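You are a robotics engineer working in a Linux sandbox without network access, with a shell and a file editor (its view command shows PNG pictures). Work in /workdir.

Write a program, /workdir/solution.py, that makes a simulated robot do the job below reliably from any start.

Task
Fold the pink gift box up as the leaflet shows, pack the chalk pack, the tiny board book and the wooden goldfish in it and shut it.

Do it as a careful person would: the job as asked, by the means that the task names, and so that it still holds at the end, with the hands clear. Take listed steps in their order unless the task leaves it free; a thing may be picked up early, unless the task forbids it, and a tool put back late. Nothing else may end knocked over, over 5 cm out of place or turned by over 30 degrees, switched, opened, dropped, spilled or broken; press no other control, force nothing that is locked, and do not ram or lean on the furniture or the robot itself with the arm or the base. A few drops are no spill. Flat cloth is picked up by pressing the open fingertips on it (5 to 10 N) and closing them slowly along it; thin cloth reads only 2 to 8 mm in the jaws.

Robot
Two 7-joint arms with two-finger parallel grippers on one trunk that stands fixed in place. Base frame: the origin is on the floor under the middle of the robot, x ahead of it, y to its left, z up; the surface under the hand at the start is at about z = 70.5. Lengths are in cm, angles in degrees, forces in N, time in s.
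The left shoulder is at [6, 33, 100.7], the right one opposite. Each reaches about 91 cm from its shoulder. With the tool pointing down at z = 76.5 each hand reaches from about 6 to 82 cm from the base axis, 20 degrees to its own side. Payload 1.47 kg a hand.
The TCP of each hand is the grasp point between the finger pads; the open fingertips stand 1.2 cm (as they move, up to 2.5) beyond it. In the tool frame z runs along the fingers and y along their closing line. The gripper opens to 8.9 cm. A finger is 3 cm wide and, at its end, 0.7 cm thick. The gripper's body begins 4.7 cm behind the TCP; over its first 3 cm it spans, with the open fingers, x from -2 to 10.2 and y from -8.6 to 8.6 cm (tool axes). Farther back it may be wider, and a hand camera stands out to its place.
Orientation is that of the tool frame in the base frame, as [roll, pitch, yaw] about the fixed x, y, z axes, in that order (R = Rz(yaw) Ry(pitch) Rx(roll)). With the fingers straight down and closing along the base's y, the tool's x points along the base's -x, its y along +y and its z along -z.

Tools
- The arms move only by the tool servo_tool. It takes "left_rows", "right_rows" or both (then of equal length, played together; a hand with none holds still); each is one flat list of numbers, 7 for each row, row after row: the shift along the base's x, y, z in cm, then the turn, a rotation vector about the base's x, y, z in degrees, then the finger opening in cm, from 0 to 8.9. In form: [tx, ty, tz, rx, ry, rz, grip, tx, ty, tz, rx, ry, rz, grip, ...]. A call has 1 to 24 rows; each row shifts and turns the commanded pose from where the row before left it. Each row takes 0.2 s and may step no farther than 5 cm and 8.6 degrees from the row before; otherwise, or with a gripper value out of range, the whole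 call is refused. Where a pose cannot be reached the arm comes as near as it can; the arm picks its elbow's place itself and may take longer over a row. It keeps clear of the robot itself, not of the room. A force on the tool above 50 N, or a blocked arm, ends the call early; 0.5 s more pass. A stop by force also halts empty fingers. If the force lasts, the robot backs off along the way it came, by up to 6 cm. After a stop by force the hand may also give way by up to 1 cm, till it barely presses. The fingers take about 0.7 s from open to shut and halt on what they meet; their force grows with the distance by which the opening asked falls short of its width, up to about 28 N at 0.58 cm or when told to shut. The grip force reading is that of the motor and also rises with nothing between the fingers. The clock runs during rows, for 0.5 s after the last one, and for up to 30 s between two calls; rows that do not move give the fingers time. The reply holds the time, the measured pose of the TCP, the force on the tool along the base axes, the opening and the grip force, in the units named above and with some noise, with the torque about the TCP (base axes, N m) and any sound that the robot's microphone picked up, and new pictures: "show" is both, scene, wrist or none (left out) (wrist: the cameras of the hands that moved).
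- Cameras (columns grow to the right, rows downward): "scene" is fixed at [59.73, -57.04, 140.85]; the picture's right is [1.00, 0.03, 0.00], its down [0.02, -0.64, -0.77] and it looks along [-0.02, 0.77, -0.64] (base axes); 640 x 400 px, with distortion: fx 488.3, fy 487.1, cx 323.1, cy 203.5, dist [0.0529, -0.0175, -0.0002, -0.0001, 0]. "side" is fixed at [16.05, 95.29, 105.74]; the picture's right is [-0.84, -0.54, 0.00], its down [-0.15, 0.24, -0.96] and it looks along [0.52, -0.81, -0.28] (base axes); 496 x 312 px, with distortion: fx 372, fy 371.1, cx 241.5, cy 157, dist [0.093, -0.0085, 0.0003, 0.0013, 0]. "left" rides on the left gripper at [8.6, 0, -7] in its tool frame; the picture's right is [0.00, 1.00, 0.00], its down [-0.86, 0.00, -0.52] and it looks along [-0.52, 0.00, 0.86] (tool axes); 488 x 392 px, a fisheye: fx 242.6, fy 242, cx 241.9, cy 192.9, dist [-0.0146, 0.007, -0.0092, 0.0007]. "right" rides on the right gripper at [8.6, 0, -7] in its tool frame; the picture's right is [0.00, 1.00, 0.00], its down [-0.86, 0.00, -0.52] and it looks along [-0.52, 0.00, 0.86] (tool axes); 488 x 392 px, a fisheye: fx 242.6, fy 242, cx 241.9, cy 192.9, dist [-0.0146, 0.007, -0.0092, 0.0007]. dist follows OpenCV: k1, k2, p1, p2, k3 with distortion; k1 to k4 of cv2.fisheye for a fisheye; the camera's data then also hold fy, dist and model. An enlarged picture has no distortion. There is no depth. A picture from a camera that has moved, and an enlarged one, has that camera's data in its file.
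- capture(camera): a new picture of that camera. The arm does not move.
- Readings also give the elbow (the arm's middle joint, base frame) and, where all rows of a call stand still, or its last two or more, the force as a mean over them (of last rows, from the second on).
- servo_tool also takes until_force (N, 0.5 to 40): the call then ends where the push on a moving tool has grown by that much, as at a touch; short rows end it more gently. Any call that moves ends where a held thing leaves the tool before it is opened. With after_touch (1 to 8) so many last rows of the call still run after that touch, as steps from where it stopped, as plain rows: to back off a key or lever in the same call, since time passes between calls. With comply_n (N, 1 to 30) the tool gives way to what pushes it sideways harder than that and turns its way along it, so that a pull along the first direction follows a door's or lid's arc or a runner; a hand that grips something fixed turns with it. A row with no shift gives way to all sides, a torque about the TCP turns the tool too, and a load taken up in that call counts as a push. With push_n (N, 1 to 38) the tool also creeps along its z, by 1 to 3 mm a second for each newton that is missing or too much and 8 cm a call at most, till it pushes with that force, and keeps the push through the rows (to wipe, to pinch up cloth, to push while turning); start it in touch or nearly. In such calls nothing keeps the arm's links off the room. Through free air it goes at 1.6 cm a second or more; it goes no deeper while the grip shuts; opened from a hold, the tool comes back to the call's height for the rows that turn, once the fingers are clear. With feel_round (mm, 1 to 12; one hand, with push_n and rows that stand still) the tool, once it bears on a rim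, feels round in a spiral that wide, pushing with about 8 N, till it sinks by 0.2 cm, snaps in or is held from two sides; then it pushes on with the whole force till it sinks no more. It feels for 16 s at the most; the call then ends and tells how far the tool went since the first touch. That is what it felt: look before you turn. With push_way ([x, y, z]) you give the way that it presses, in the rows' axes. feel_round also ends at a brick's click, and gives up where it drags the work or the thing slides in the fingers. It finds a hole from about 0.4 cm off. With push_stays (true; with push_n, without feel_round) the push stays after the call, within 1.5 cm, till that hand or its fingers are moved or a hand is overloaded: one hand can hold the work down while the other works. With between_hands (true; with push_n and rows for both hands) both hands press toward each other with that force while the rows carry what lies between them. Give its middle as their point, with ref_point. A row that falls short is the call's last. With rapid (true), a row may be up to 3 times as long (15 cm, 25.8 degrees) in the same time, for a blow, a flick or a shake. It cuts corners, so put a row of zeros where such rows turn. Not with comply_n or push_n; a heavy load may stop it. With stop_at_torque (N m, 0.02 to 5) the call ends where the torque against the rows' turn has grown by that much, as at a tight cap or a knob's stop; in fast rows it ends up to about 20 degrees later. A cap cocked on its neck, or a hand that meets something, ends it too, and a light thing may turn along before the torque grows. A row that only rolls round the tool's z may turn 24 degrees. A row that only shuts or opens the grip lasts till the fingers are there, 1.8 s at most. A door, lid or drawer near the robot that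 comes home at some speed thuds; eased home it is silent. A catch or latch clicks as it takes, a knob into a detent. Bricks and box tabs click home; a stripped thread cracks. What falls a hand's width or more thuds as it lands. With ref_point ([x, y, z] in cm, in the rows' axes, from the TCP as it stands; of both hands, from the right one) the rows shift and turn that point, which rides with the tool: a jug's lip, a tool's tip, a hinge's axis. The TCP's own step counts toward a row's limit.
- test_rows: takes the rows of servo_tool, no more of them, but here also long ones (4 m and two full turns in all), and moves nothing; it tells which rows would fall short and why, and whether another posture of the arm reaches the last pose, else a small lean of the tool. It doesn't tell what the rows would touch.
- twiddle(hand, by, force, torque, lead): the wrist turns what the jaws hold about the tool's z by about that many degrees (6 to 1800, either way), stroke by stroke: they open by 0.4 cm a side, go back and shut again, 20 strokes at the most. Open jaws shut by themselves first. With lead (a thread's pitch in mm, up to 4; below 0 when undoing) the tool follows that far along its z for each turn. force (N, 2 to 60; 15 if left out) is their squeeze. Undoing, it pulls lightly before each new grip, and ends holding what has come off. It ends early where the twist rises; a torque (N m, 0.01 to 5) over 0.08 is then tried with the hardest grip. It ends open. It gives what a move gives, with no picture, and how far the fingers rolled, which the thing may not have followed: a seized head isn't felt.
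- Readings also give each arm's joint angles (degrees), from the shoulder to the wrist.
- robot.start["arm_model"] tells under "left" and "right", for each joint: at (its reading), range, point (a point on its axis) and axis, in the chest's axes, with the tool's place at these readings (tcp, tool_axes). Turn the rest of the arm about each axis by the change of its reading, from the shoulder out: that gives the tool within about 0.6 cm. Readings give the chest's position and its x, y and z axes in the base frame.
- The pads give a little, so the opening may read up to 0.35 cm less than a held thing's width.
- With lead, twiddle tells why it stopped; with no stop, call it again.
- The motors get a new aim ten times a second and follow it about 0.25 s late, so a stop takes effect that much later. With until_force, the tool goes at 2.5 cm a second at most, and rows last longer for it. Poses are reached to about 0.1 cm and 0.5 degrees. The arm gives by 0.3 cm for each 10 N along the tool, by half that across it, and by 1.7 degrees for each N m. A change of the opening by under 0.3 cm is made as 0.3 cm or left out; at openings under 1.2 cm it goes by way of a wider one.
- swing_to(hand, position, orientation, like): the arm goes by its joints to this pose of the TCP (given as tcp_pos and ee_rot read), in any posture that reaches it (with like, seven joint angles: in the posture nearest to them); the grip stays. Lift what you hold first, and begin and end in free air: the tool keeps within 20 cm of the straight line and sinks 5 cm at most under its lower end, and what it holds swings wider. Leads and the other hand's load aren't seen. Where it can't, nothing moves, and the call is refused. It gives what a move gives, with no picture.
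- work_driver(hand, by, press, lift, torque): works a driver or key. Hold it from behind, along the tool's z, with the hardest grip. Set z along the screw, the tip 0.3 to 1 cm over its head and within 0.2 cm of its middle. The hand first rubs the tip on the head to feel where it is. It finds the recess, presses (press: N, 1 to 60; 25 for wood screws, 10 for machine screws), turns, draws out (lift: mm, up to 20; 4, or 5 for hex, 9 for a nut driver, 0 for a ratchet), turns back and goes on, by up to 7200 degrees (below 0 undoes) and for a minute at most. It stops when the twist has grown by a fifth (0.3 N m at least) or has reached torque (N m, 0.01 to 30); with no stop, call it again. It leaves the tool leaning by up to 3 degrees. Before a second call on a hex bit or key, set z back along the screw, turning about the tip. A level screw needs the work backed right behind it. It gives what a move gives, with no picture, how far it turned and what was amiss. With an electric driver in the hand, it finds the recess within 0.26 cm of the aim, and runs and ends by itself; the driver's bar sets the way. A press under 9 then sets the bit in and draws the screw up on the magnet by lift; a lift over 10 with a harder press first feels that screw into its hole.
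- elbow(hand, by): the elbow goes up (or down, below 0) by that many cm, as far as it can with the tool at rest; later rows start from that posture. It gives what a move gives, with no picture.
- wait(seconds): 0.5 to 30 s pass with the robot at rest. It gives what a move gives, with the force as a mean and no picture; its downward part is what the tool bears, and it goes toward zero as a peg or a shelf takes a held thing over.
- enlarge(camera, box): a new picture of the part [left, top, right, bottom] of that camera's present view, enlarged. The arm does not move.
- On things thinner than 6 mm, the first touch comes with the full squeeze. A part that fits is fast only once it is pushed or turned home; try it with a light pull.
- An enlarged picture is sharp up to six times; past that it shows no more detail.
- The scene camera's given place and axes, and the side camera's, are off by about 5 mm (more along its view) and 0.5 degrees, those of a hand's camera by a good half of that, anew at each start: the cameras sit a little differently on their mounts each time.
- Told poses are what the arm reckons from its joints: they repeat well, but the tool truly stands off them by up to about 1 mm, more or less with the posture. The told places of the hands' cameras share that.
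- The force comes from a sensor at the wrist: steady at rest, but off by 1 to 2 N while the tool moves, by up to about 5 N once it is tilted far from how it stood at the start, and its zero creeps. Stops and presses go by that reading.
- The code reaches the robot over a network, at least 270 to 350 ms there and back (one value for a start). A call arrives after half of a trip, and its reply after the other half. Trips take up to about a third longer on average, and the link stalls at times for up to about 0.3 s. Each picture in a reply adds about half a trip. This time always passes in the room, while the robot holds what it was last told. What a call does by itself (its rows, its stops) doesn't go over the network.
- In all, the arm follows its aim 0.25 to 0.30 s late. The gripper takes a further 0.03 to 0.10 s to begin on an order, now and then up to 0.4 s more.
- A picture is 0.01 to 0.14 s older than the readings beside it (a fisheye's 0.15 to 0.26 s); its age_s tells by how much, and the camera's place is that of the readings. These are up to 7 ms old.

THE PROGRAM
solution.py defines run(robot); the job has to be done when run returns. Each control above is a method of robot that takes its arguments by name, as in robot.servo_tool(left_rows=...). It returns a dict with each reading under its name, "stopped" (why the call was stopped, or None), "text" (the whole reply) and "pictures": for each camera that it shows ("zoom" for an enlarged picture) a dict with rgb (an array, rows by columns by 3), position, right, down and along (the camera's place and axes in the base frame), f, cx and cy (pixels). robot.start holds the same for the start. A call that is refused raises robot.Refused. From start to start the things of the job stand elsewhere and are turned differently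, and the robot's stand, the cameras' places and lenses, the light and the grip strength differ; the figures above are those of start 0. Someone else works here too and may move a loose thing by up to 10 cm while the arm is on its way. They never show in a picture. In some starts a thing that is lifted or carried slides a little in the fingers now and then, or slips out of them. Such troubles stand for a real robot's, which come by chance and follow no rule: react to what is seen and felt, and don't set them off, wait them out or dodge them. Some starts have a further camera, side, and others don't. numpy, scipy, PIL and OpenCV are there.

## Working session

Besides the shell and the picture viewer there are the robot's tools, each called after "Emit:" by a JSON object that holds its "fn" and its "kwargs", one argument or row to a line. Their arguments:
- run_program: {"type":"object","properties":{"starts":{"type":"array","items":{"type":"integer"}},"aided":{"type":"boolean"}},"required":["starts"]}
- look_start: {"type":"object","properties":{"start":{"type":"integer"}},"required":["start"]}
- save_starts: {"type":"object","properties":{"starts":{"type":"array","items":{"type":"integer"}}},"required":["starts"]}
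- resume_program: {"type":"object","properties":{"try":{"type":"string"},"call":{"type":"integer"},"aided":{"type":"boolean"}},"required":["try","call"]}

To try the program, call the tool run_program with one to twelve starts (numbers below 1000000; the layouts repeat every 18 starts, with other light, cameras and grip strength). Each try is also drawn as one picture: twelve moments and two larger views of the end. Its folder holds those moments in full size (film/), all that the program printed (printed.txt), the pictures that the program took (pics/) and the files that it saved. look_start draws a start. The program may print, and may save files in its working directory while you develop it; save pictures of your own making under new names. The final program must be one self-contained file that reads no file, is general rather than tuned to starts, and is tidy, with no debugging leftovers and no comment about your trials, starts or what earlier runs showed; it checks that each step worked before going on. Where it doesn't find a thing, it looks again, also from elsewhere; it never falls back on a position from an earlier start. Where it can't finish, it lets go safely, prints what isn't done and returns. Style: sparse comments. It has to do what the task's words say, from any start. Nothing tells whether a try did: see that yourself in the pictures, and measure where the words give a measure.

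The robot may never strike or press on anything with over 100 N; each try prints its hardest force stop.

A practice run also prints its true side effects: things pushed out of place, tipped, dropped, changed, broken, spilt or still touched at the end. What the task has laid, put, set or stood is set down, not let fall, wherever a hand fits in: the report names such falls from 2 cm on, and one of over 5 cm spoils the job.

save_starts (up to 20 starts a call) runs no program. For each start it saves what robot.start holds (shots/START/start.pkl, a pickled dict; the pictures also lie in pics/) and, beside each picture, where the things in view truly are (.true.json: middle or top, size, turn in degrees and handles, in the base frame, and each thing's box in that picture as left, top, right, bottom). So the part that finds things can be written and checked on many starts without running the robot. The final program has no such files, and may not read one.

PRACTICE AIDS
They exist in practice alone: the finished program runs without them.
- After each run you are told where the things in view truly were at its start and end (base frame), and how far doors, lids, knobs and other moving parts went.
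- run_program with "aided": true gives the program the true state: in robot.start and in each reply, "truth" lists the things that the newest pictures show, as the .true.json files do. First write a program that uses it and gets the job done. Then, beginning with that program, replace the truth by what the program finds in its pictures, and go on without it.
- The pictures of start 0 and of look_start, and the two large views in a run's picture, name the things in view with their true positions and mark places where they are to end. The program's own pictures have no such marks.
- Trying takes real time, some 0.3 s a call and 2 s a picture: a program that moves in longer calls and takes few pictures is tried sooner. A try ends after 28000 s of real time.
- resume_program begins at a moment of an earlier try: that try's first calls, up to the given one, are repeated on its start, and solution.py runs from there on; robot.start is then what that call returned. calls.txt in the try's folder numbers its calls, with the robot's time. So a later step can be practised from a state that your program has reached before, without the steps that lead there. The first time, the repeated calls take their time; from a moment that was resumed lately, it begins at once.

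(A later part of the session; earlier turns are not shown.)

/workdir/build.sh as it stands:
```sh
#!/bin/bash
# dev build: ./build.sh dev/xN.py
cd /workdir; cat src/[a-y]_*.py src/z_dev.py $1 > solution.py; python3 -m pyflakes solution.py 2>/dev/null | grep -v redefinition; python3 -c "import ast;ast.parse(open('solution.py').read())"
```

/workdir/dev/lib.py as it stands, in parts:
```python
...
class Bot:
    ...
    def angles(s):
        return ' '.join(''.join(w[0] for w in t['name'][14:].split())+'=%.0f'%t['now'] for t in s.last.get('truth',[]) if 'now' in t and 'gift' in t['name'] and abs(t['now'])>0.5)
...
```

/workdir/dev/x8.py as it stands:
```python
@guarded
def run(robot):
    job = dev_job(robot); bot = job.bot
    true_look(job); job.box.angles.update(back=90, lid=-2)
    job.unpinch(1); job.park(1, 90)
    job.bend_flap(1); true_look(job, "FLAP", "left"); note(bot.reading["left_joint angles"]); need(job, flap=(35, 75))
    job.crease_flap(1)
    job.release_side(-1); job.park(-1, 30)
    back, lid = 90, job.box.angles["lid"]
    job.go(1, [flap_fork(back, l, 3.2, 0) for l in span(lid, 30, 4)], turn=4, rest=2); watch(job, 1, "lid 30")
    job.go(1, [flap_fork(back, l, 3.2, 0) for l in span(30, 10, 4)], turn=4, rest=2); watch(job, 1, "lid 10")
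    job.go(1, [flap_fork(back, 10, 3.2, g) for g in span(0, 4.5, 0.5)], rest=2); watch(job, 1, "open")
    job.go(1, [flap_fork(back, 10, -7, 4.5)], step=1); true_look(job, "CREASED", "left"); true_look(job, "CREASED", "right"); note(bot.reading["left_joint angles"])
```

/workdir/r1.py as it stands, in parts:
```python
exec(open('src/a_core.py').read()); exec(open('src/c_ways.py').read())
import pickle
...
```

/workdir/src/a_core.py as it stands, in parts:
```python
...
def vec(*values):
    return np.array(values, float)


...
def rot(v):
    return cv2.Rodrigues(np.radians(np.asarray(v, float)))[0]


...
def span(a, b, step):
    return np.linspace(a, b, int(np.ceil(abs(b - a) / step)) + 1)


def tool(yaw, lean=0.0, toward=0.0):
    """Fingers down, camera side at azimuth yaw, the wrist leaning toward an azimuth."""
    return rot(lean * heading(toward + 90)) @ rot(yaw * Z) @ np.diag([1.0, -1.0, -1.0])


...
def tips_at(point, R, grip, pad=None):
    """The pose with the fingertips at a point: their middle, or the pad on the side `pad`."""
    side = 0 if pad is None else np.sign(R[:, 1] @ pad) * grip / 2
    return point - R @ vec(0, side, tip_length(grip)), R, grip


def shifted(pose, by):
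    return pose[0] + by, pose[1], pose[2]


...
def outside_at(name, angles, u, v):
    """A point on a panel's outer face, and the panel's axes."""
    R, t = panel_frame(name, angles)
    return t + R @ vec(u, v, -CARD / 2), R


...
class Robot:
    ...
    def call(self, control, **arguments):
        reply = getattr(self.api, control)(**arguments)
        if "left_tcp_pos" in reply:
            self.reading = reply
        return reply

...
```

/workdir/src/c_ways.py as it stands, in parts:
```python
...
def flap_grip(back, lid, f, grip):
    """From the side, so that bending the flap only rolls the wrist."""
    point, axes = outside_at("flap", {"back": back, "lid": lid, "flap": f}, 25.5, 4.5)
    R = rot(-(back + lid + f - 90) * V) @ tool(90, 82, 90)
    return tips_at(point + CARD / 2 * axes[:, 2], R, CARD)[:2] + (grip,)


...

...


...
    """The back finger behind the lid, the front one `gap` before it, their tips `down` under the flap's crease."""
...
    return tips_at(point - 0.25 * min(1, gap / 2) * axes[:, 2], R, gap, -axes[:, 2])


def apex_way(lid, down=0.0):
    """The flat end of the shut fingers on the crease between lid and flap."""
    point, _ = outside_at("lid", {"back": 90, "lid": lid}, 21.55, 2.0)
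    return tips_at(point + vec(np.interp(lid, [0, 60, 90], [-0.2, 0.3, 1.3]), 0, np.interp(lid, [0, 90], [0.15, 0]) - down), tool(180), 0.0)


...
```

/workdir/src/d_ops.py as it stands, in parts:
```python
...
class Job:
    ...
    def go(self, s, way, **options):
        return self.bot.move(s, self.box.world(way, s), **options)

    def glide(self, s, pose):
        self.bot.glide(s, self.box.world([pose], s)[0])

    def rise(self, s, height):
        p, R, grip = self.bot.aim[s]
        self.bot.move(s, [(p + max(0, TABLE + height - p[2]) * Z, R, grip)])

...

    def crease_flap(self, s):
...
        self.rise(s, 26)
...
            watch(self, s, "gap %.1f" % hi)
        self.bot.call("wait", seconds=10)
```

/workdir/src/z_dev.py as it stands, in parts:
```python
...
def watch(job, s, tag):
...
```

Emit:
{"fn": "resume_program", "kwargs": {
  "try": "046_start2",
  "call": 472,
  "aided": true
}}

```text
start 2: the program ran to its end; ended at 1125 s after 53 calls; force stops 0; side effects: none; picture: runs/047_start2/film.png
truly, at the start (base frame, cm): pink gift box middle [50.4, 26.2, 70.6], turned -85.0 degrees; chalk pack middle [53.6, -12.2, 71.9], turned -98.0 degrees; pink gift box inside top [50.8, 26.3, 70.8], turned -85.0 degrees; tiny board book middle [48.6, -22.7, 71.9], turned -81.0 degrees; wooden goldfish middle [44.8, -11.4, 71.9], turned -85.0 degrees; pink gift box right outer wall middle [51.3, 14.5, 70.6], turned to -0.0 degrees (shut 90.0, open 0.0); pink gift box front wall middle [42.1, 25.6, 70.6], turned to 0.0 degrees (shut 90.0, open 0.0); pink gift box right front ear middle [43.1, 14.7, 70.6], turned to -0.0 degrees (shut 90.0, open 0.0); pink gift box right wall top middle [51.6, 11.3, 70.6], turned to 0.0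 degrees (shut 90.0, open 0.0); pink gift box back wall middle [58.7, 26.9, 70.6], turned to -0.0 degrees (shut 90.0, open 0.0); pink gift box right back ear middle [59.4, 16.0, 70.6], turned to 0.0 degrees (shut 90.0, open 0.0); pink gift box right inner wall middle [51.8, 8.1, 70.6], turned to 0.0 degrees (shut 90.0, open 0.0); wooden play tray middle [48.8, -18.2, 71.2], turned -93.0 degrees; pink gift box left outer wall middle [49.4, 37.9, 70.6], turned to -0.0 degrees (shut 90.0, open 0.0); pink gift box left front ear middle [41.4, 36.4, 70.6], turned to -0.0 degrees (shut 90.0, open 0.0); pink gift box left back ear middle [57.6, 37.7, 70.6], turned to 0.0 degrees (shut 90.0, open 0.0)
truly, at the end (base frame, cm): pink gift box middle [42.3, 22.4, 70.6], turned -101.0 degrees; chalk pack middle [44.3, 25.0, 71.6], turned -11.0 degrees; pink gift box inside top [42.7, 22.4, 70.8], turned -101.0 degrees; tiny board book middle [48.6, -22.7, 71.9], turned -81.0 degrees; wooden goldfish middle [43.5, 18.8, 71.6], turned -3.0 degrees; pink gift box tuck flap middle [41.9, 22.5, 87.5], turned to 40.7 degrees (shut 90.0, open 0.0); pink gift box lid middle [45.8, 21.8, 81.4], turned to 20.2 degrees (shut 90.0, open 0.0); pink gift box left lid wing middle [45.3, 29.6, 80.7], turned to 92.2 degrees (shut 90.0, open 0.0); pink gift box right lid wing middle [42.4, 14.6, 80.7], turned to 92.0 degrees (shut 90.0, open 0.0); pink gift box left wall top middle [43.9, 30.8, 76.4], turned to 93.6 degrees (shut 90.0, open 0.0); pink gift box right wall top middle [40.7, 14.1, 76.5], turned to 89.0 degrees (shut 90.0, open 0.0); pink gift box back wall middle [47.6, 21.4, 73.6], turned to 90.0 degrees (shut 90.0, open 0.0); pink gift box front wall middle [37.0, 23.4, 73.5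], turned to 89.7 degrees (shut 90.0, open 0.0); pink gift box left inner wall middle [43.9, 30.4, 73.6], turned to 85.7 degrees (shut 90.0, open 0.0); pink gift box left outer wall middle [44.0, 31.1, 73.6], turned to 89.5 degrees (shut 90.0, open 0.0); pink gift box right inner wall middle [40.8, 14.4, 73.6], turned to 90.3 degrees (shut 90.0, open 0.0)
truly, parts that move: pink gift box right outer wall turns from 90 (shut) to 0 (open) degrees: -0 at the start, -0 to 89.7 on the way, 89.5 at the end; pink gift box front wall turns from 90 (shut) to 0 (open) degrees: 0 at the start, 0 to 89.7 on the way, 89.7 at the end; pink gift box right front ear turns from 90 (shut) to 0 (open) degrees: -0 at the start, -0 to 89.5 on the way, 89.5 at the end; pink gift box right wall top turns from 90 (shut) to 0 (open) degrees: 0 at the start, 0 to 90.3 on the way, 89 at the end; pink gift box back wall turns from 90 (shut) to 0 (open) degrees: -0 at the start, -0 to 90.8 on the way, 90 at the end; pink gift box right back ear turns from 90 (shut) to 0 (open) degrees: 0 at the start, 0 to 89.5 on the way, 89.5 at the end; pink gift box right inner wall turns from 90 (shut) to 0 (open) degrees: 0 at the start, 0 to 90.3 on the way, 90.3 at the end; pink gift box left outer wall turns from 90 (shut) to 0 (open) degrees: -0 at the start, -0 to 89.5 on the way, 89.5 at the end
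```

```bash
cd /workdir; ./lg
```

```text
== runs/047_start2
look t 1004.5 n 1 (array([44.  , 22.6 , -4.05]), 0, 70.7) back=90 front=90 lt=94 lw=92 lid=-2 rbe=90 ri=90 ro=90 rt=90 rw=92 []
  park 1 [-109.5   44.9   94.6  115.7  -26.2   76.6   -7.1]
       1 [-34.6   3.5   3.1 116.   16.8  73.2 -42.4]
  flap grip  err [-0.1  -0.11 -0.15] [ 0.  0. -0.] F [ 0.1 -0.2 -0.1] w 0.32 | back=90 flap=-1 front=90 li=86 lt=94 lw=92 lid=-1 ri=90 ro=90 rt=90 rw=92 | d [0. 0. 0.] tilt 0 n 9
  flap 50    err [-0.06 -0.13 -0.02] [ 0.  0. -0.] F [-1.5 -1.   2.8] w 0.32 | back=89 flap=47 front=90 li=86 lt=94 lw=92 lid=1 ri=90 ro=90 rt=90 rw=92 | d [ 0.1  0.  -0.5] tilt 0 n 11
  flap 75    err [-0.11 -0.16  0.03] [ 0. -0. -0.] F [-1.3 -1.8  4.7] w 0.32 | back=89 flap=72 front=90 li=86 lt=94 lw=92 lid=2 ri=90 ro=90 rt=90 rw=92 | d [ 0.1  0.  -0.5] tilt 0 n 13
  flap 92    err [-0.12 -0.13  0.09] [-0. -0. -0.] F [-1.2 -0.6  5.4] w 0.28 | back=89 flap=89 front=90 li=86 lt=94 lw=92 lid=2 ri=90 ro=90 rt=90 rw=92 | d [ 0.1  0.  -0.5] tilt 0 n 15
  eased      err [-0.06 -0.15 -0.02] [ 0.  0. -0.] F [ 0.2 -1.2  2.7] w 0.28 | back=89 flap=46 front=90 li=86 lt=94 lw=92 lid=1 ri=90 ro=90 rt=90 rw=92 | d [ 0.1  0.  -0.5] tilt 0 n 18
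FLAP t 1052.4 n 21 (array([44.1 , 22.6 , -4.36]), 0, 70.7) back=90 flap=46 front=90 lt=94 lw=92 lid=1 rfe=90 ri=90 ro=90 rt=90 rw=92 []
[-105.1, 96.9, 82.7, 116.8, -14.4, 75.6, -138.3]
  down -2    err [-0.26 -0.01 -0.12] [-0. -0. -0.] F [-0.2 -0.1 -0. ] w 4.07 | back=90 flap=51 front=90 lw=92 lid=-2 rbe=90 rfe=90 ri=90 ro=90 rt=90 rw=92 | d [-0.1  0.   0.3] tilt 0 n 26
  down 0     err [-0.19 -0.05 -0.16] [-0. -0. -0.] F [ 0.2 -0.1  0.7] w 4.00 | back=90 flap=41 front=90 lw=92 lid=1 rbe=90 rfe=90 ri=90 ro=90 rt=90 rw=92 | d [-0.1  0.   0.3] tilt 0 n 28
  down 1     err [-0.07  0.01  0.1 ] [ 0. -0.  0.] F [-0.3 -1.   3.9] w 4.05 | back=90 flap=51 front=90 lw=92 lid=-2 rbe=90 rfe=90 ri=90 ro=90 rt=90 rw=92 | d [-0.1  0.   0.3] tilt 0 n 30
  down 3     err [0.63 0.06 1.2 ] [ 0. -2.  1.] F [ 2.3 -2.3 24.2] w 4.37 | back=90 flap=63 front=90 lw=92 lid=-7 rbe=90 rfe=90 ri=90 ro=90 rt=90 rw=92 | d [-0.1  0.   0. ] tilt 0 n 32
  gap 2.5    err [0.6  0.03 1.09] [ 1. -2.  1.] F [ 2.5 -2.9 22.1] w 4.12 | back=90 flap=63 front=90 lw=92 lid=-10 rbe=90 rfe=90 ri=90 ro=90 rt=90 rw=92 | d [-0.1  0.1 -0.3] tilt 0 n 34
  gap 1.3    err [0.58 0.04 0.99] [ 1. -2.  1.] F [ 2.8 -2.7 19.9] w 4.16 | back=90 flap=66 front=90 lw=92 lid=-12 rbe=90 rfe=90 ri=90 ro=90 rt=90 rw=92 | d [-0.1  0.1 -0.7] tilt 0 n 36
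  gap 0.0    err [0.58 0.08 0.96] [ 1. -2.  1.] F [ 2.8 -2.  18.5] w 4.16 | back=90 flap=68 front=90 lw=92 lid=-14 rbe=90 rfe=90 ri=90 ro=90 rt=90 rw=92 | d [-0.1  0.1 -0.7] tilt 0 n 38
  park -1 [ 26.7  -8.7   5.  133.8  24.2  45.4  50.2]
       -1 [ 26.7  -8.7   5.  133.8  24.2  45.4  50.2]
  lid 30     err [-0.16  0.12  0.08] [ 1. -0.  1.] F [-1.4  1.5  6.4] w 4.16 | back=90 flap=51 front=90 li=86 lt=94 lw=92 lid=51 rfe=90 ri=90 rt=89 rw=92 | d [ 0.1  0.1 -1.9] tilt 22 n 45
  lid 10     err [ 0.25 -0.04  0.38] [ 1. -2. -0.] F [ 2.1 -1.1  8.2] w 4.16 | back=90 flap=49 front=90 li=86 lt=94 lw=92 lid=41 rfe=90 ri=90 rt=89 rw=92 | d [ 0.3  0.  -3.3] tilt 29 n 47
  open       err [-0.03  0.01  0.23] [-0. -0. -0.] F [-0.1 -0.6  3.2] w 4.81 | back=90 flap=66 front=90 li=86 lo=90 lt=94 lw=92 lid=22 ri=90 rt=89 rw=92 | d [-0.3  0.  -3.6] tilt 10 n 49
   stopped 50 stopped in row 7 (left hand): the held thing left the tool; the commanded pose is now the 
CREASED t 1124.0 n 52 (array([ 42.3 ,  22.4 , -10.91]), 0, 70.6) back=90 flap=41 front=90 li=86 lo=90 lt=94 lw=92 lid=20 ri=90 rt=89 rw=92 []
CREASED t 1124.0 n 53 (array([ 42.3 ,  22.4 , -10.91]), 0, 70.6) back=90 flap=41 front=90 li=86 lo=90 lt=94 lw=92 lid=20 ri=90 rt=89 rw=92 []
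[-134.8, 25.6, 140.9, 144.9, 12.3, 45.0, 82.9]
```

```bash
cd /workdir; python3 - <<'E'
s=open('src/c_ways.py').read()
s=s.replace("@ tool(-90, 82, 90)","@ tool(90, 82, 90)")
a=s.index("def flap_fork"); b=s.index("def apex_way")
s=s[:a]+'''def flap_press(back, lid, f):
    """The tip of the front finger on the flap; the other finger waits behind the lid."""
    point, _ = outside_at("flap", {"back": back, "lid": lid, "flap": f}, 21.55 + np.interp(f, [45, 90], [3.4, 3.9]), 0)
    return tips_at(point + vec(np.interp(f, [80, 100], [0.65, 0]), 0, 0.3), tool(90, 15, 90), 4.6, -U)


def flap_fork(back, lid, down, gap):
    """The back finger behind the lid, the front one `gap` before it, their tips `down` under the flap's crease."""
    point, axes = outside_at("lid", {"back": back, "lid": lid}, 21.55 - down, 0)
    R = rot(-(back + lid - 90) * V) @ tool(90, 15, 90)
    return tips_at(point - 0.25 * min(1, gap / 2) * axes[:, 2], R, gap, -axes[:, 2])


'''+s[b:]
open('src/c_ways.py','w').write(s)
s=open('src/d_ops.py').read()
a=s.index("    def crease_flap")
s=s[:a]+'''    def crease_flap(self, s):
        back, lid, now = (self.box.angles[name] for name in ("back", "lid", "flap"))
        self.rise(s, 26)
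        self.glide(s, shifted(flap_press(back, lid, now), 6 * Z))
        self.go(s, [shifted(flap_press(back, lid, now), 1.5 * Z)], step=1.5)
        for lo, hi in ((now, 70), (70, 95), (95, 130)):
            self.go(s, [flap_press(back, lid, f) for f in span(lo, hi, 6)], step=0.5, rest=2)
            watch(self, s, "press %d" % hi)
        for lo, hi in ((3.5, 2.5), (2.5, 1.3), (1.3, 0)):
            self.go(s, [flap_fork(back, lid, np.interp(g, [2, 3.5], [3.2, 2.5]), g) for g in span(lo, hi, 0.4)], step=0.4, rest=3)
            watch(self, s, "gap %.1f" % hi)
        self.bot.call("wait", seconds=10)
'''
open('src/d_ops.py','w').write(s)
E
sed -i 's/job.park(1, 0)/job.park(1, 90)/; s/3\.4, /3.2, /g; s/need(job, flap=(40, 75))/need(job, flap=(35, 75))/' dev/x8.py
./build.sh dev/x8.py
```

```text
(no output)
```

Emit:
{"fn": "resume_program", "kwargs": {
  "try": "046_start2",
  "call": 472,
  "aided": true
}}

```text
start 2: the program ran to its end; ended at 1112 s after 50 calls; force stops 0; side effects: gift box lid is still touched; gift box flap is still touched; picture: runs/048_start2/film.png
truly, at the start (base frame, cm): pink gift box middle [50.4, 26.2, 70.6], turned -85.0 degrees; chalk pack middle [53.6, -12.2, 71.9], turned -98.0 degrees; pink gift box inside top [50.8, 26.3, 70.8], turned -85.0 degrees; tiny board book middle [48.6, -22.7, 71.9], turned -81.0 degrees; wooden goldfish middle [44.8, -11.4, 71.9], turned -85.0 degrees; pink gift box right outer wall middle [51.3, 14.5, 70.6], turned to -0.0 degrees (shut 90.0, open 0.0); pink gift box front wall middle [42.1, 25.6, 70.6], turned to 0.0 degrees (shut 90.0, open 0.0); pink gift box right front ear middle [43.1, 14.7, 70.6], turned to -0.0 degrees (shut 90.0, open 0.0); pink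 gift box right wall top middle [51.6, 11.3, 70.6], turned to 0.0 degrees (shut 90.0, open 0.0); pink gift box back wall middle [58.7, 26.9, 70.6], turned to -0.0 degrees (shut 90.0, open 0.0); pink gift box right back ear middle [59.4, 16.0, 70.6], turned to 0.0 degrees (shut 90.0, open 0.0); pink gift box right inner wall middle [51.8, 8.1, 70.6], turned to 0.0 degrees (shut 90.0, open 0.0); wooden play tray middle [48.8, -18.2, 71.2], turned -93.0 degrees; pink gift box left outer wall middle [49.4, 37.9, 70.6], turned to -0.0 degrees (shut 90.0, open 0.0); pink gift box left front ear middle [41.4, 36.4, 70.6], turned to -0.0 degrees (shut 90.0, open 0.0); pink gift box left back ear middle [57.6, 37.7, 70.6], turned to 0.0 degrees (shut 90.0, open 0.0)
truly, at the end (base frame, cm): pink gift box middle [43.5, 22.4, 79.7], turned -94.0 degrees; chalk pack middle [44.1, 25.3, 80.8], turned -4.0 degrees; pink gift box inside top [43.9, 22.4, 79.9], turned -94.0 degrees; tiny board book middle [48.6, -22.7, 71.9], turned -81.0 degrees; wooden goldfish middle [43.7, 19.2, 80.8], turned 3.0 degrees; pink gift box tuck flap middle [44.3, 22.4, 94.9], turned to 123.7 degrees (shut 90.0, open 0.0); pink gift box lid middle [47.0, 22.2, 91.5], turned to 0.1 degrees (shut 90.0, open 0.0); pink gift box left lid wing middle [45.4, 30.0, 91.2], turned to 92.3 degrees (shut 90.0, open 0.0); pink gift box right lid wing middle [44.4, 14.8, 91.2], turned to 92.1 degrees (shut 90.0, open 0.0); pink gift box back wall middle [48.4, 22.1, 83.5], turned to 90.2 degrees (shut 90.0, open 0.0); pink gift box left wall top middle [43.2, 31.0, 85.4], turned to 93.6 degrees (shut 90.0, open 0.0); pink gift box right wall top middle [42.0, 14.0, 85.5], turned to 89.0 degrees (shut 90.0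, open 0.0); pink gift box left inner wall middle [43.6, 30.6, 82.6], turned to 85.7 degrees (shut 90.0, open 0.0); pink gift box front wall middle [37.7, 22.9, 81.7], turned to 89.7 degrees (shut 90.0, open 0.0); pink gift box left outer wall middle [43.7, 31.3, 82.6], turned to 89.5 degrees (shut 90.0, open 0.0); pink gift box right inner wall middle [42.5, 14.4, 82.7], turned to 90.3 degrees (shut 90.0, open 0.0)
truly, parts that move: pink gift box right outer wall turns from 90 (shut) to 0 (open) degrees: -0 at the start, -0 to 89.7 on the way, 89.5 at the end; pink gift box front wall turns from 90 (shut) to 0 (open) degrees: 0 at the start, 0 to 89.7 on the way, 89.7 at the end; pink gift box right front ear turns from 90 (shut) to 0 (open) degrees: -0 at the start, -0 to 89.5 on the way, 89.5 at the end; pink gift box right wall top turns from 90 (shut) to 0 (open) degrees: 0 at the start, 0 to 90.3 on the way, 89 at the end; pink gift box back wall turns from 90 (shut) to 0 (open) degrees: -0 at the start, -0 to 91.3 on the way, 90.2 at the end; pink gift box right back ear turns from 90 (shut) to 0 (open) degrees: 0 at the start, 0 to 89.5 on the way, 89.5 at the end; pink gift box right inner wall turns from 90 (shut) to 0 (open) degrees: 0 at the start, 0 to 90.3 on the way, 90.3 at the end; pink gift box left outer wall turns from 90 (shut) to 0 (open) degrees: -0 at the start, -0 to 89.5 on the way, 89.5 at the end
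```

```bash
cd /workdir; ./lg
```

```text
== runs/048_start2
look t 1004.5 n 1 (array([44.  , 22.6 , -4.05]), 0, 70.7) back=90 front=90 lw=92 lid=-2 rbe=90 rfe=90 ri=90 ro=90 rt=90 rw=92 []
  park 1 [-107.4   18.4   82.1  116.3   -0.5   71.1   61.8]
       1 [-32.4   3.6   0.9 115.8  16.7  73.5  47.8]
  flap grip  err [-0.03 -0.03  0.01] [-0. -0. -0.] F [ 0.2 -0.3 -0.1] w 0.28 | back=90 front=90 li=86 lt=94 lw=92 lid=-1 rfe=90 ri=90 ro=90 rt=90 rw=92 | d [0. 0. 0.] tilt 0 n 9
  flap 50    err [-0.06 -0.05  0.07] [-0.  0. -0.] F [-1.6  0.4  1.3] w 0.32 | back=89 flap=48 front=90 li=86 lt=94 lw=92 lid=1 rfe=90 ri=90 ro=90 rt=90 rw=92 | d [ 0.1  0.  -0.3] tilt 0 n 11
  flap 75    err [-0.08 -0.07  0.1 ] [ 0.  0. -0.] F [-1.1  0.1  1.7] w 0.32 | back=89 flap=73 front=90 li=86 lo=90 lt=94 lw=92 lid=1 rfe=90 ri=90 ro=90 rt=90 rw=92 | d [ 0.1  0.  -0.2] tilt 0 n 13
  flap 92    err [-0.07 -0.05  0.1 ] [ 0. -0. -0.] F [-1.   0.2  3.2] w 0.32 | back=89 flap=90 front=90 li=86 lt=94 lw=92 lid=1 rfe=90 ri=90 ro=90 rt=90 rw=92 | d [ 0.1  0.  -0.3] tilt 0 n 15
  eased      err [-0.01 -0.04  0.05] [ 0.  0. -0.] F [ 0.1 -0.1 -0.1] w 0.28 | back=89 flap=47 front=90 li=86 lt=94 lw=92 rfe=90 ri=90 ro=90 rt=90 rw=92 | d [0. 0. 0.] tilt 0 n 18
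FLAP t 1049.2 n 21 (array([44.  , 22.6 , -4.05]), 0, 70.7) back=89 flap=47 front=90 li=86 lt=94 lw=92 rfe=90 ri=90 ro=90 rt=90 rw=92 []
[-44.8, 32.4, 7.2, 111.8, 53.7, 103.3, -15.2]
  press 70   err [ 0.04 -0.13  0.14] [0. 0. 0.] F [-0.2 -0.3  1.6] w 4.60 | back=90 flap=56 front=90 lw=92 lid=5 rbe=90 rfe=90 ri=90 ro=90 rt=90 rw=92 | d [0. 0. 0.] tilt 0 n 26
  press 95   err [ 0.04 -0.08  0.27] [0. 0. 0.] F [-1.3 -0.6  4.4] w 4.65 | back=90 flap=82 front=90 lt=94 lw=92 lid=9 rfe=90 ri=90 ro=90 rt=90 rw=92 | d [0. 0. 0.] tilt 0 n 28
  press 130  err [ 0.   -0.1   0.21] [0. 0. 0.] F [-1.3 -0.   4.4] w 4.65 | back=90 flap=135 front=90 lt=94 lw=92 lid=6 rfe=90 ri=90 ro=90 rt=90 rw=92 | d [0. 0. 0.] tilt 0 n 30
  gap 2.5    err [-0.01 -0.13  0.14] [0. 0. 0.] F [-1.4 -0.4  3. ] w 2.55 | back=90 flap=147 front=90 lt=94 lw=92 lid=-1 rfe=90 ri=90 ro=90 rt=90 rw=92 | d [0. 0. 0.] tilt 0 n 32
  gap 1.3    err [-0.04 -0.11  0.15] [0. 0. 0.] F [-1.2  0.3  2.5] w 1.31 | back=90 flap=163 front=90 lw=92 lid=-2 rbe=90 rfe=90 ri=90 ro=90 rt=90 rw=92 | d [0. 0. 0.] tilt 0 n 34
  gap 0.0    err [-0.05 -0.13  0.15] [-0.  1.  0.] F [-3.2 -0.   3.1] w 0.76 | back=88 flap=172 front=90 lw=92 rbe=90 rfe=90 ri=90 ro=90 rt=90 rw=92 | d [ 0.2  0.  -0.5] tilt 0 n 36
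  park -1 [ 26.7  -8.6   4.9 133.7  24.3  45.4  49.8]
       -1 [ 26.7  -8.6   4.9 133.7  24.3  45.4  49.8]
  lid 30     err [ 0.06 -0.17  0.07] [-0.  0. -0.] F [ 0.5 -0.4  1.6] w 0.76 | back=91 flap=172 front=90 li=86 lo=90 lt=94 lw=92 lid=28 ri=90 ro=90 rt=89 rw=92 | d [ 0.7 -0.1 -0.8] tilt 1 n 43
  lid 10     err [ 0.01 -0.13  0.08] [0. 0. 0.] F [-0.3 -0.7  1. ] w 0.76 | back=91 flap=172 front=90 li=86 lo=90 lt=94 lw=92 lid=9 ri=90 rt=89 rw=92 | d [ 0.5 -0.1 -1. ] tilt 0 n 45
  open       err [ 0.01 -0.18  0.11] [0. 0. 0.] F [ 0.  -0.3  0.4] w 4.49 | back=91 flap=125 front=90 li=86 lo=90 lt=94 lw=92 lid=8 ri=90 rt=89 rw=92 | d [ 0.3 -0.2 -0.2] tilt 0 n 47
CREASED t 1111.2 n 49 (array([43.6 , 22.4 , -3.84]), 9, 79.8) back=90 flap=124 front=90 li=86 lo=90 lt=94 lw=92 ri=90 rt=89 rw=92 []
CREASED t 1111.2 n 50 (array([43.5 , 22.4 , -4.15]), 9, 79.7) back=90 flap=124 front=90 li=86 lo=90 lt=94 lw=92 ri=90 rt=89 rw=92 []
[-18.5, -23.0, 24.8, 142.7, 31.1, 52.2, 72.1]
```

```bash
cd /workdir && ls && cat build.sh lg && wc -l src/* dev/*
```

```text
build.sh
c1.py
c2.py
c3.py
chk.py
dev
lg
mont.py
o1.py
opt.py
pics
r1.py
runs
shots
solution.py
src
start0
tools_geom.py
tools_lay.py
tools_sheet.py
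v
#!/bin/bash
# dev build: ./build.sh dev/xN.py
cd /workdir; cat src/[a-y]_*.py src/z_dev.py $1 > solution.py; python3 -m pyflakes solution.py 2>/dev/null | grep -v redefinition; python3 -c "import ast;ast.parse(open('solution.py').read())"
#!/bin/bash
cd /workdir; for d in $(ls -d runs/* | tail -${1:-1}); do echo "== $d"; cat $d/log.txt; done
  296 src/a_core.py
  137 src/c_ways.py
  355 src/d_ops.py
   73 src/z_dev.py
   28 dev/e1.py
   38 dev/e2.py
   21 dev/e3.py
   34 dev/e4.py
   22 dev/e5.py
   27 dev/e6.py
   24 dev/e7.py
  165 dev/lib.py
   17 dev/x1.py
   10 dev/x2.py
   21 dev/x3.py
    9 dev/x4.py
   11 dev/x5.py
   14 dev/x6.py
   18 dev/x7.py
   13 dev/x8.py
 1333 total
```

```bash
cd /workdir && cat src/a_core.py
```

```text
"""Fold the pink mailer box, pack the three toys from the tray in it and shut it."""
import re

import cv2
import numpy as np
from scipy.spatial.transform import Rotation

TABLE = 70.5
TRAY = 71.1
CARD = 0.28
TOYS = {"chalk pack": (7.5, 4.2, 1.6), "wooden goldfish": (6.7, 3.6, 1.6), "tiny board book": (5.2, 5.2, 1.7)}
HAND = {1: "left", -1: "right"}
U, V, Z = np.eye(3)
FLIP = np.diag([1.0, -1.0, 1.0])


class Failed(Exception):
    pass


# ---------------------------------------------------------------- geometry

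def vec(*values):
    return np.array(values, float)


def unit(v):
    return v / np.linalg.norm(v)


def sind(a):
    return np.sin(np.radians(a))


def cosd(a):
    return np.cos(np.radians(a))


def wrap(a):
    return (a + 180) % 360 - 180


def azimuth(v):
    return np.degrees(np.arctan2(v[1], v[0]))


def heading(a):
    return vec(cosd(a), sind(a), 0)


def rot(v):
    return cv2.Rodrigues(np.radians(np.asarray(v, float)))[0]


def rotvec(R):
    return np.degrees(Rotation.from_matrix(R).as_rotvec())


def span(a, b, step):
    return np.linspace(a, b, int(np.ceil(abs(b - a) / step)) + 1)


def tool(yaw, lean=0.0, toward=0.0):
    """Fingers down, camera side at azimuth yaw, the wrist leaning toward an azimuth."""
    return rot(lean * heading(toward + 90)) @ rot(yaw * Z) @ np.diag([1.0, -1.0, -1.0])


def tilt_and_yaw(R):
    axis = np.cross(-Z, R[:, 2])
    size = np.linalg.norm(axis)
    tilt = axis / max(size, 1e-9) * np.degrees(np.arctan2(size, -R[2, 2]))
    return tilt, azimuth(rot(-tilt) @ R[:, 0])


def tip_length(grip):
    """How far the fingertips stand beyond the TCP."""
    return np.sqrt(5.5 ** 2 - (grip / 2 - 0.9) ** 2) - 2.99


def tips_at(point, R, grip, pad=None):
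    """The pose with the fingertips at a point: their middle, or the pad on the side `pad`."""
    side = 0 if pad is None else np.sign(R[:, 1] @ pad) * grip / 2
    return point - R @ vec(0, side, tip_length(grip)), R, grip


def shifted(pose, by):
    return pose[0] + by, pose[1], pose[2]


def backed(pose, by):
    return shifted(pose, -by * pose[1][:, 2])


# ---------------------------------------------------------------- the blank

def _both(half):
    return half + [(u, -v) for u, v in reversed(half) if v]


def _panels():
    """name: (parent, point on the crease, crease axis, outline); u runs to the lid, v to the left."""
    notch = [(-11.15 + 1.05 * cosd(a), 1.05 * sind(a)) for a in (90, 60, 30, 0)]
    corner = [(24.65 + 2.1 * sind(a), 5.1 + 2.1 * cosd(a)) for a in (0, 22.5, 45, 67.5, 90)]
    ear = [(5.68, 8.5), (5.68, 13.0), (6.1, 13.42), (9.38, 13.42), (10.73, 10.95), (10.93, 8.5)]
    panels = {
        "floor": (None, None, None, _both([(-5.4, 8.83), (5.4, 8.83)])),
        "front": ("floor", -5.4 * U, V, _both([(-5.4, 8.5), (-11.15, 8.5)] + notch)),
        "back": ("floor", 5.4 * U, -V, _both([(5.4, 8.5), (11.2, 8.5)])),
        "lid": ("back", 11.2 * U, -V, _both([(11.2, 7.82), (21.55, 7.82)])),
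        "flap": ("lid", 21.55 * U, -V, _both([(21.55, 7.2)] + corner)),
    }
    for s, name in HAND.items():
        for part, parent, crease, outline in (
                ("front ear", "front", 8.5, [(-u, v) for u, v in ear]),
                ("back ear", "back", 8.5, ear),
                ("wing", "lid", 7.82, [(11.35, 7.82), (11.6, 8.8), (12.3, 9.85), (13.9, 11.35), (15.9, 12.55),
                                       (19.38, 12.55), (20.97, 7.82)]),
                ("outer", "floor", 8.83, [(-5.53, 8.83), (-5.53, 14.65), (5.53, 14.65), (5.53, 8.83)]),
                ("top", name + " outer", 14.65, [(-5.15, 14.65), (-5.15, 15.31), (5.15, 15.31), (5.15, 14.65)]),
                ("inner", name + " top", 15.31, [(-5.15, 15.31), (-4.85, 20.82), (4.85, 20.82), (5.15, 15.31)])):
            panels[name + " " + part] = (parent, s * crease * V, s * U, [(u, s * v) for u, v in outline])
    return panels


PANELS = _panels()


def panel_frame(name, angles):
    """Turn and shift that take the flat blank's (u, v, 0) to this panel's middle plane in the box frame."""
    parent, point, axis, _ = PANELS[name]
    if parent is None:
        return np.eye(3), CARD / 2 * Z
    R, t = panel_frame(parent, angles)
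    if not angles.get(name):
        return R, t
    Q = rot(axis * angles[name])
    return R @ Q, t + R @ (point - Q @ point)


def outside_at(name, angles, u, v):
    """A point on a panel's outer face, and the panel's axes."""
    R, t = panel_frame(name, angles)
    return t + R @ vec(u, v, -CARD / 2), R


class Box:
    def __init__(self, x, y, yaw):
        self.place = vec(x, y, yaw)
        self.angles = dict.fromkeys(PANELS, 0.0)

    @property
    def centre(self):
        return vec(*self.place[:2], TABLE)

    @property
    def axes(self):
        return rot(self.place[2] * Z)

    def point(self, p):
        return self.centre + np.asarray(p) @ self.axes.T

    def world(self, way, side=1):
        """Poses planned in the box frame for its left side, in the base frame for the given side."""
        M = np.eye(3) if side > 0 else FLIP
        return [(self.point(M @ p), self.axes @ M @ R @ M, g) for p, R, g in way]


# ---------------------------------------------------------------- the arms

class Arm:
    def __init__(self, start, name):
        model, chest = start["arm_model"][name], vec(*start["chest position"])
        self.sign = 1 if name == "right" else -1
        self.at, self.limits = np.array(model["at"]), np.array(model["range"])
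        self.points = np.array(model["point"]) + chest
        self.axes = np.array([unit(vec(*a)) for a in model["axis"]])
        self.tcp = np.array(model["tcp"]) + chest
        self.R = Rotation.from_matrix(np.array(model["tool_axes"]).T).as_matrix()
        self.shoulder = self.points[0]

    def twist(self, p, R):
        """The camera side's azimuth, counted from the direction in which the arm stretches."""
        return wrap(tilt_and_yaw(R)[1] - azimuth(p - self.shoulder))

    def forward(self, q):
        R, t, points, axes = np.eye(3), np.zeros(3), [], []
        for p, a, turn in zip(self.points, self.axes, q - self.at):
            points.append(R @ p + t)
            axes.append(R @ a)
            Q = rot(a * turn)
            t, R = t + R @ (p - Q @ p), R @ Q
        return R @ self.tcp + t, R @ self.R, np.array(points), np.array(axes)

    def solve(self, p, R, q=None):
        """Joint angles with the elbow up for a pose, and by how much they miss it."""
        if q is None:
            q = vec(self.sign * azimuth(p - self.shoulder), 25, 0, 100, 0, 50, -self.sign * self.twist(p, R))
        for i in range(60):
            x, Q, points, axes = self.forward(q)
            miss = np.r_[(p - x) / 30, np.radians(rotvec(R @ Q.T))]
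            J = np.r_[np.cross(axes, x - points).T / 30, axes.T]
            inverse = J.T @ np.linalg.inv(J @ J.T + (1e-4 + 0.02 * miss @ miss) * np.eye(6))
            ease = np.zeros(7)
            ease[2] = -np.radians(q[2]) * 0.5 * (i < 45)
            step = np.degrees(inverse @ (miss - J @ ease) + ease)
            step *= min(1, 15 / max(np.abs(step).max(), 1e-9))
            q = np.clip(q + step, self.limits[:, 0] + 1, self.limits[:, 1] - 1)
            if np.abs(step).max() < 0.02:
                break
        return q, 30 * np.linalg.norm(miss)


class Robot:
    """Keeps the commanded pose of each hand and moves the hands through lists of (TCP, axes, opening)."""

    def __init__(self, robot):
        self.api, self.reading = robot, robot.start
        self.arms = {s: Arm(robot.start, name) for s, name in HAND.items()}
        self.aim = {s: self.pose(s) for s in HAND}

    def call(self, control, **arguments):
        reply = getattr(self.api, control)(**arguments)
        if "left_tcp_pos" in reply:
            self.reading = reply
        return reply

    def pose(self, s):
        r, name = self.reading, HAND[s]
        R = Rotation.from_euler("xyz", r[name + "_ee_rot"], degrees=True).as_matrix()
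        return vec(*r[name + "_tcp_pos"]), R, float(np.clip(r[name + "_grip_width"], 0, 8.9))

    def tips(self, s):
        p, R, grip = self.pose(s)
        return p + R[:, 2] * tip_length(grip)

    def force(self, s):
        return vec(*self.reading.get(HAND[s] + "_mean force", self.reading[HAND[s] + "_wrist_force"]))

    def move(self, s, way, step=3.0, turn=7.0, rest=0, carrying=False, **options):
        """Returns why the move was stopped, or None."""
        poses = [self.aim[s]]
        for p1, R1, g1 in way:
            p, R, g = poses[-1]
            spin = rotvec(R1 @ R.T)
            n = max(1, int(np.ceil(max(np.linalg.norm(p1 - p) / step, np.linalg.norm(spin) / turn) - 1e-6)))
            poses += [(p + (p1 - p) * f, rot(spin * f) @ R, g + (g1 - g) * f) for f in np.arange(1, n + 1) / n]
        poses += poses[-1:] * rest
        while len(poses) > 1:
            part = poses[:25]
            rows = [[*(b[0] - a[0]), *rotvec(b[1] @ a[1].T), b[2]] for a, b in zip(part, part[1:])]
            reply = self.call("servo_tool", **{HAND[s] + "_rows": np.ravel(rows).round(5).tolist()}, **options)
            why = reply["stopped"] or ("out of reach" if "out of reach" in reply["text"] else None)
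            self.aim[s] = self.pose(s)[:2] + part[-1][2:] if why else part[-1]
            if why and "left the tool" in why and not carrying:
                row = int(re.search(r"row (\d+)", why + " row 24").group(1))
                return self.move(s, poses[min(row, len(part) - 1):], step, turn, **options)
            if why:
                return why
            poses = poses[24:]
        return None

    def stay(self, s, rows, **options):
        return self.move(s, [self.aim[s]], rest=rows - 1, **options)

    def settle(self, s):
        """In free air the hand is where it is told to be."""
        self.stay(s, 2)
        self.aim[s] = self.pose(s)[:2] + self.aim[s][2:]

    def swing(self, s, pose):
        p, R, _ = pose
        self.call("swing_to", hand=HAND[s], position=p.tolist(), like=self.arms[s].solve(p, R)[0].tolist(),
                  orientation=Rotation.from_matrix(R).as_euler("xyz", degrees=True).tolist())
        self.aim[s] = (p, R, self.aim[s][2])

    def joints(self, s):
        return vec(*self.reading[HAND[s] + "_joint angles"])

    def straighten(self, s):
        """Takes the arm back to its elbow-up posture if it has wandered off; only well clear of things."""
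        natural, miss = self.arms[s].solve(*self.aim[s][:2])
        if miss < 0.1 and np.abs(natural - self.joints(s)).max() > 35:
            self.swing(s, self.aim[s])

    def glide(self, s, pose):
        """A straight move in free air that turns the wrist the way round in which it has room."""
        arm, (p0, R0, g0), (p1, R1, g1) = self.arms[s], self.aim[s], pose
        tilt0, tilt1 = tilt_and_yaw(R0)[0], tilt_and_yaw(R1)[0]
        twist0, twist1 = arm.twist(p0, R0), arm.twist(p1, R1)
        n = int(max(np.linalg.norm(p1 - p0) / 3.5, (np.linalg.norm(tilt1 - tilt0) + abs(twist1 - twist0)) / 7)) + 1
        way = []
        for f in np.arange(1, n + 1) / n:
            p = p0 + (p1 - p0) * f
            yaw = azimuth(p - arm.shoulder) + twist0 + (twist1 - twist0) * f
            way.append((p, rot(tilt0 + (tilt1 - tilt0) * f) @ tool(yaw), g0 + (g1 - g0) * f))
        return self.move(s, way, step=4.5, turn=8.4)
```

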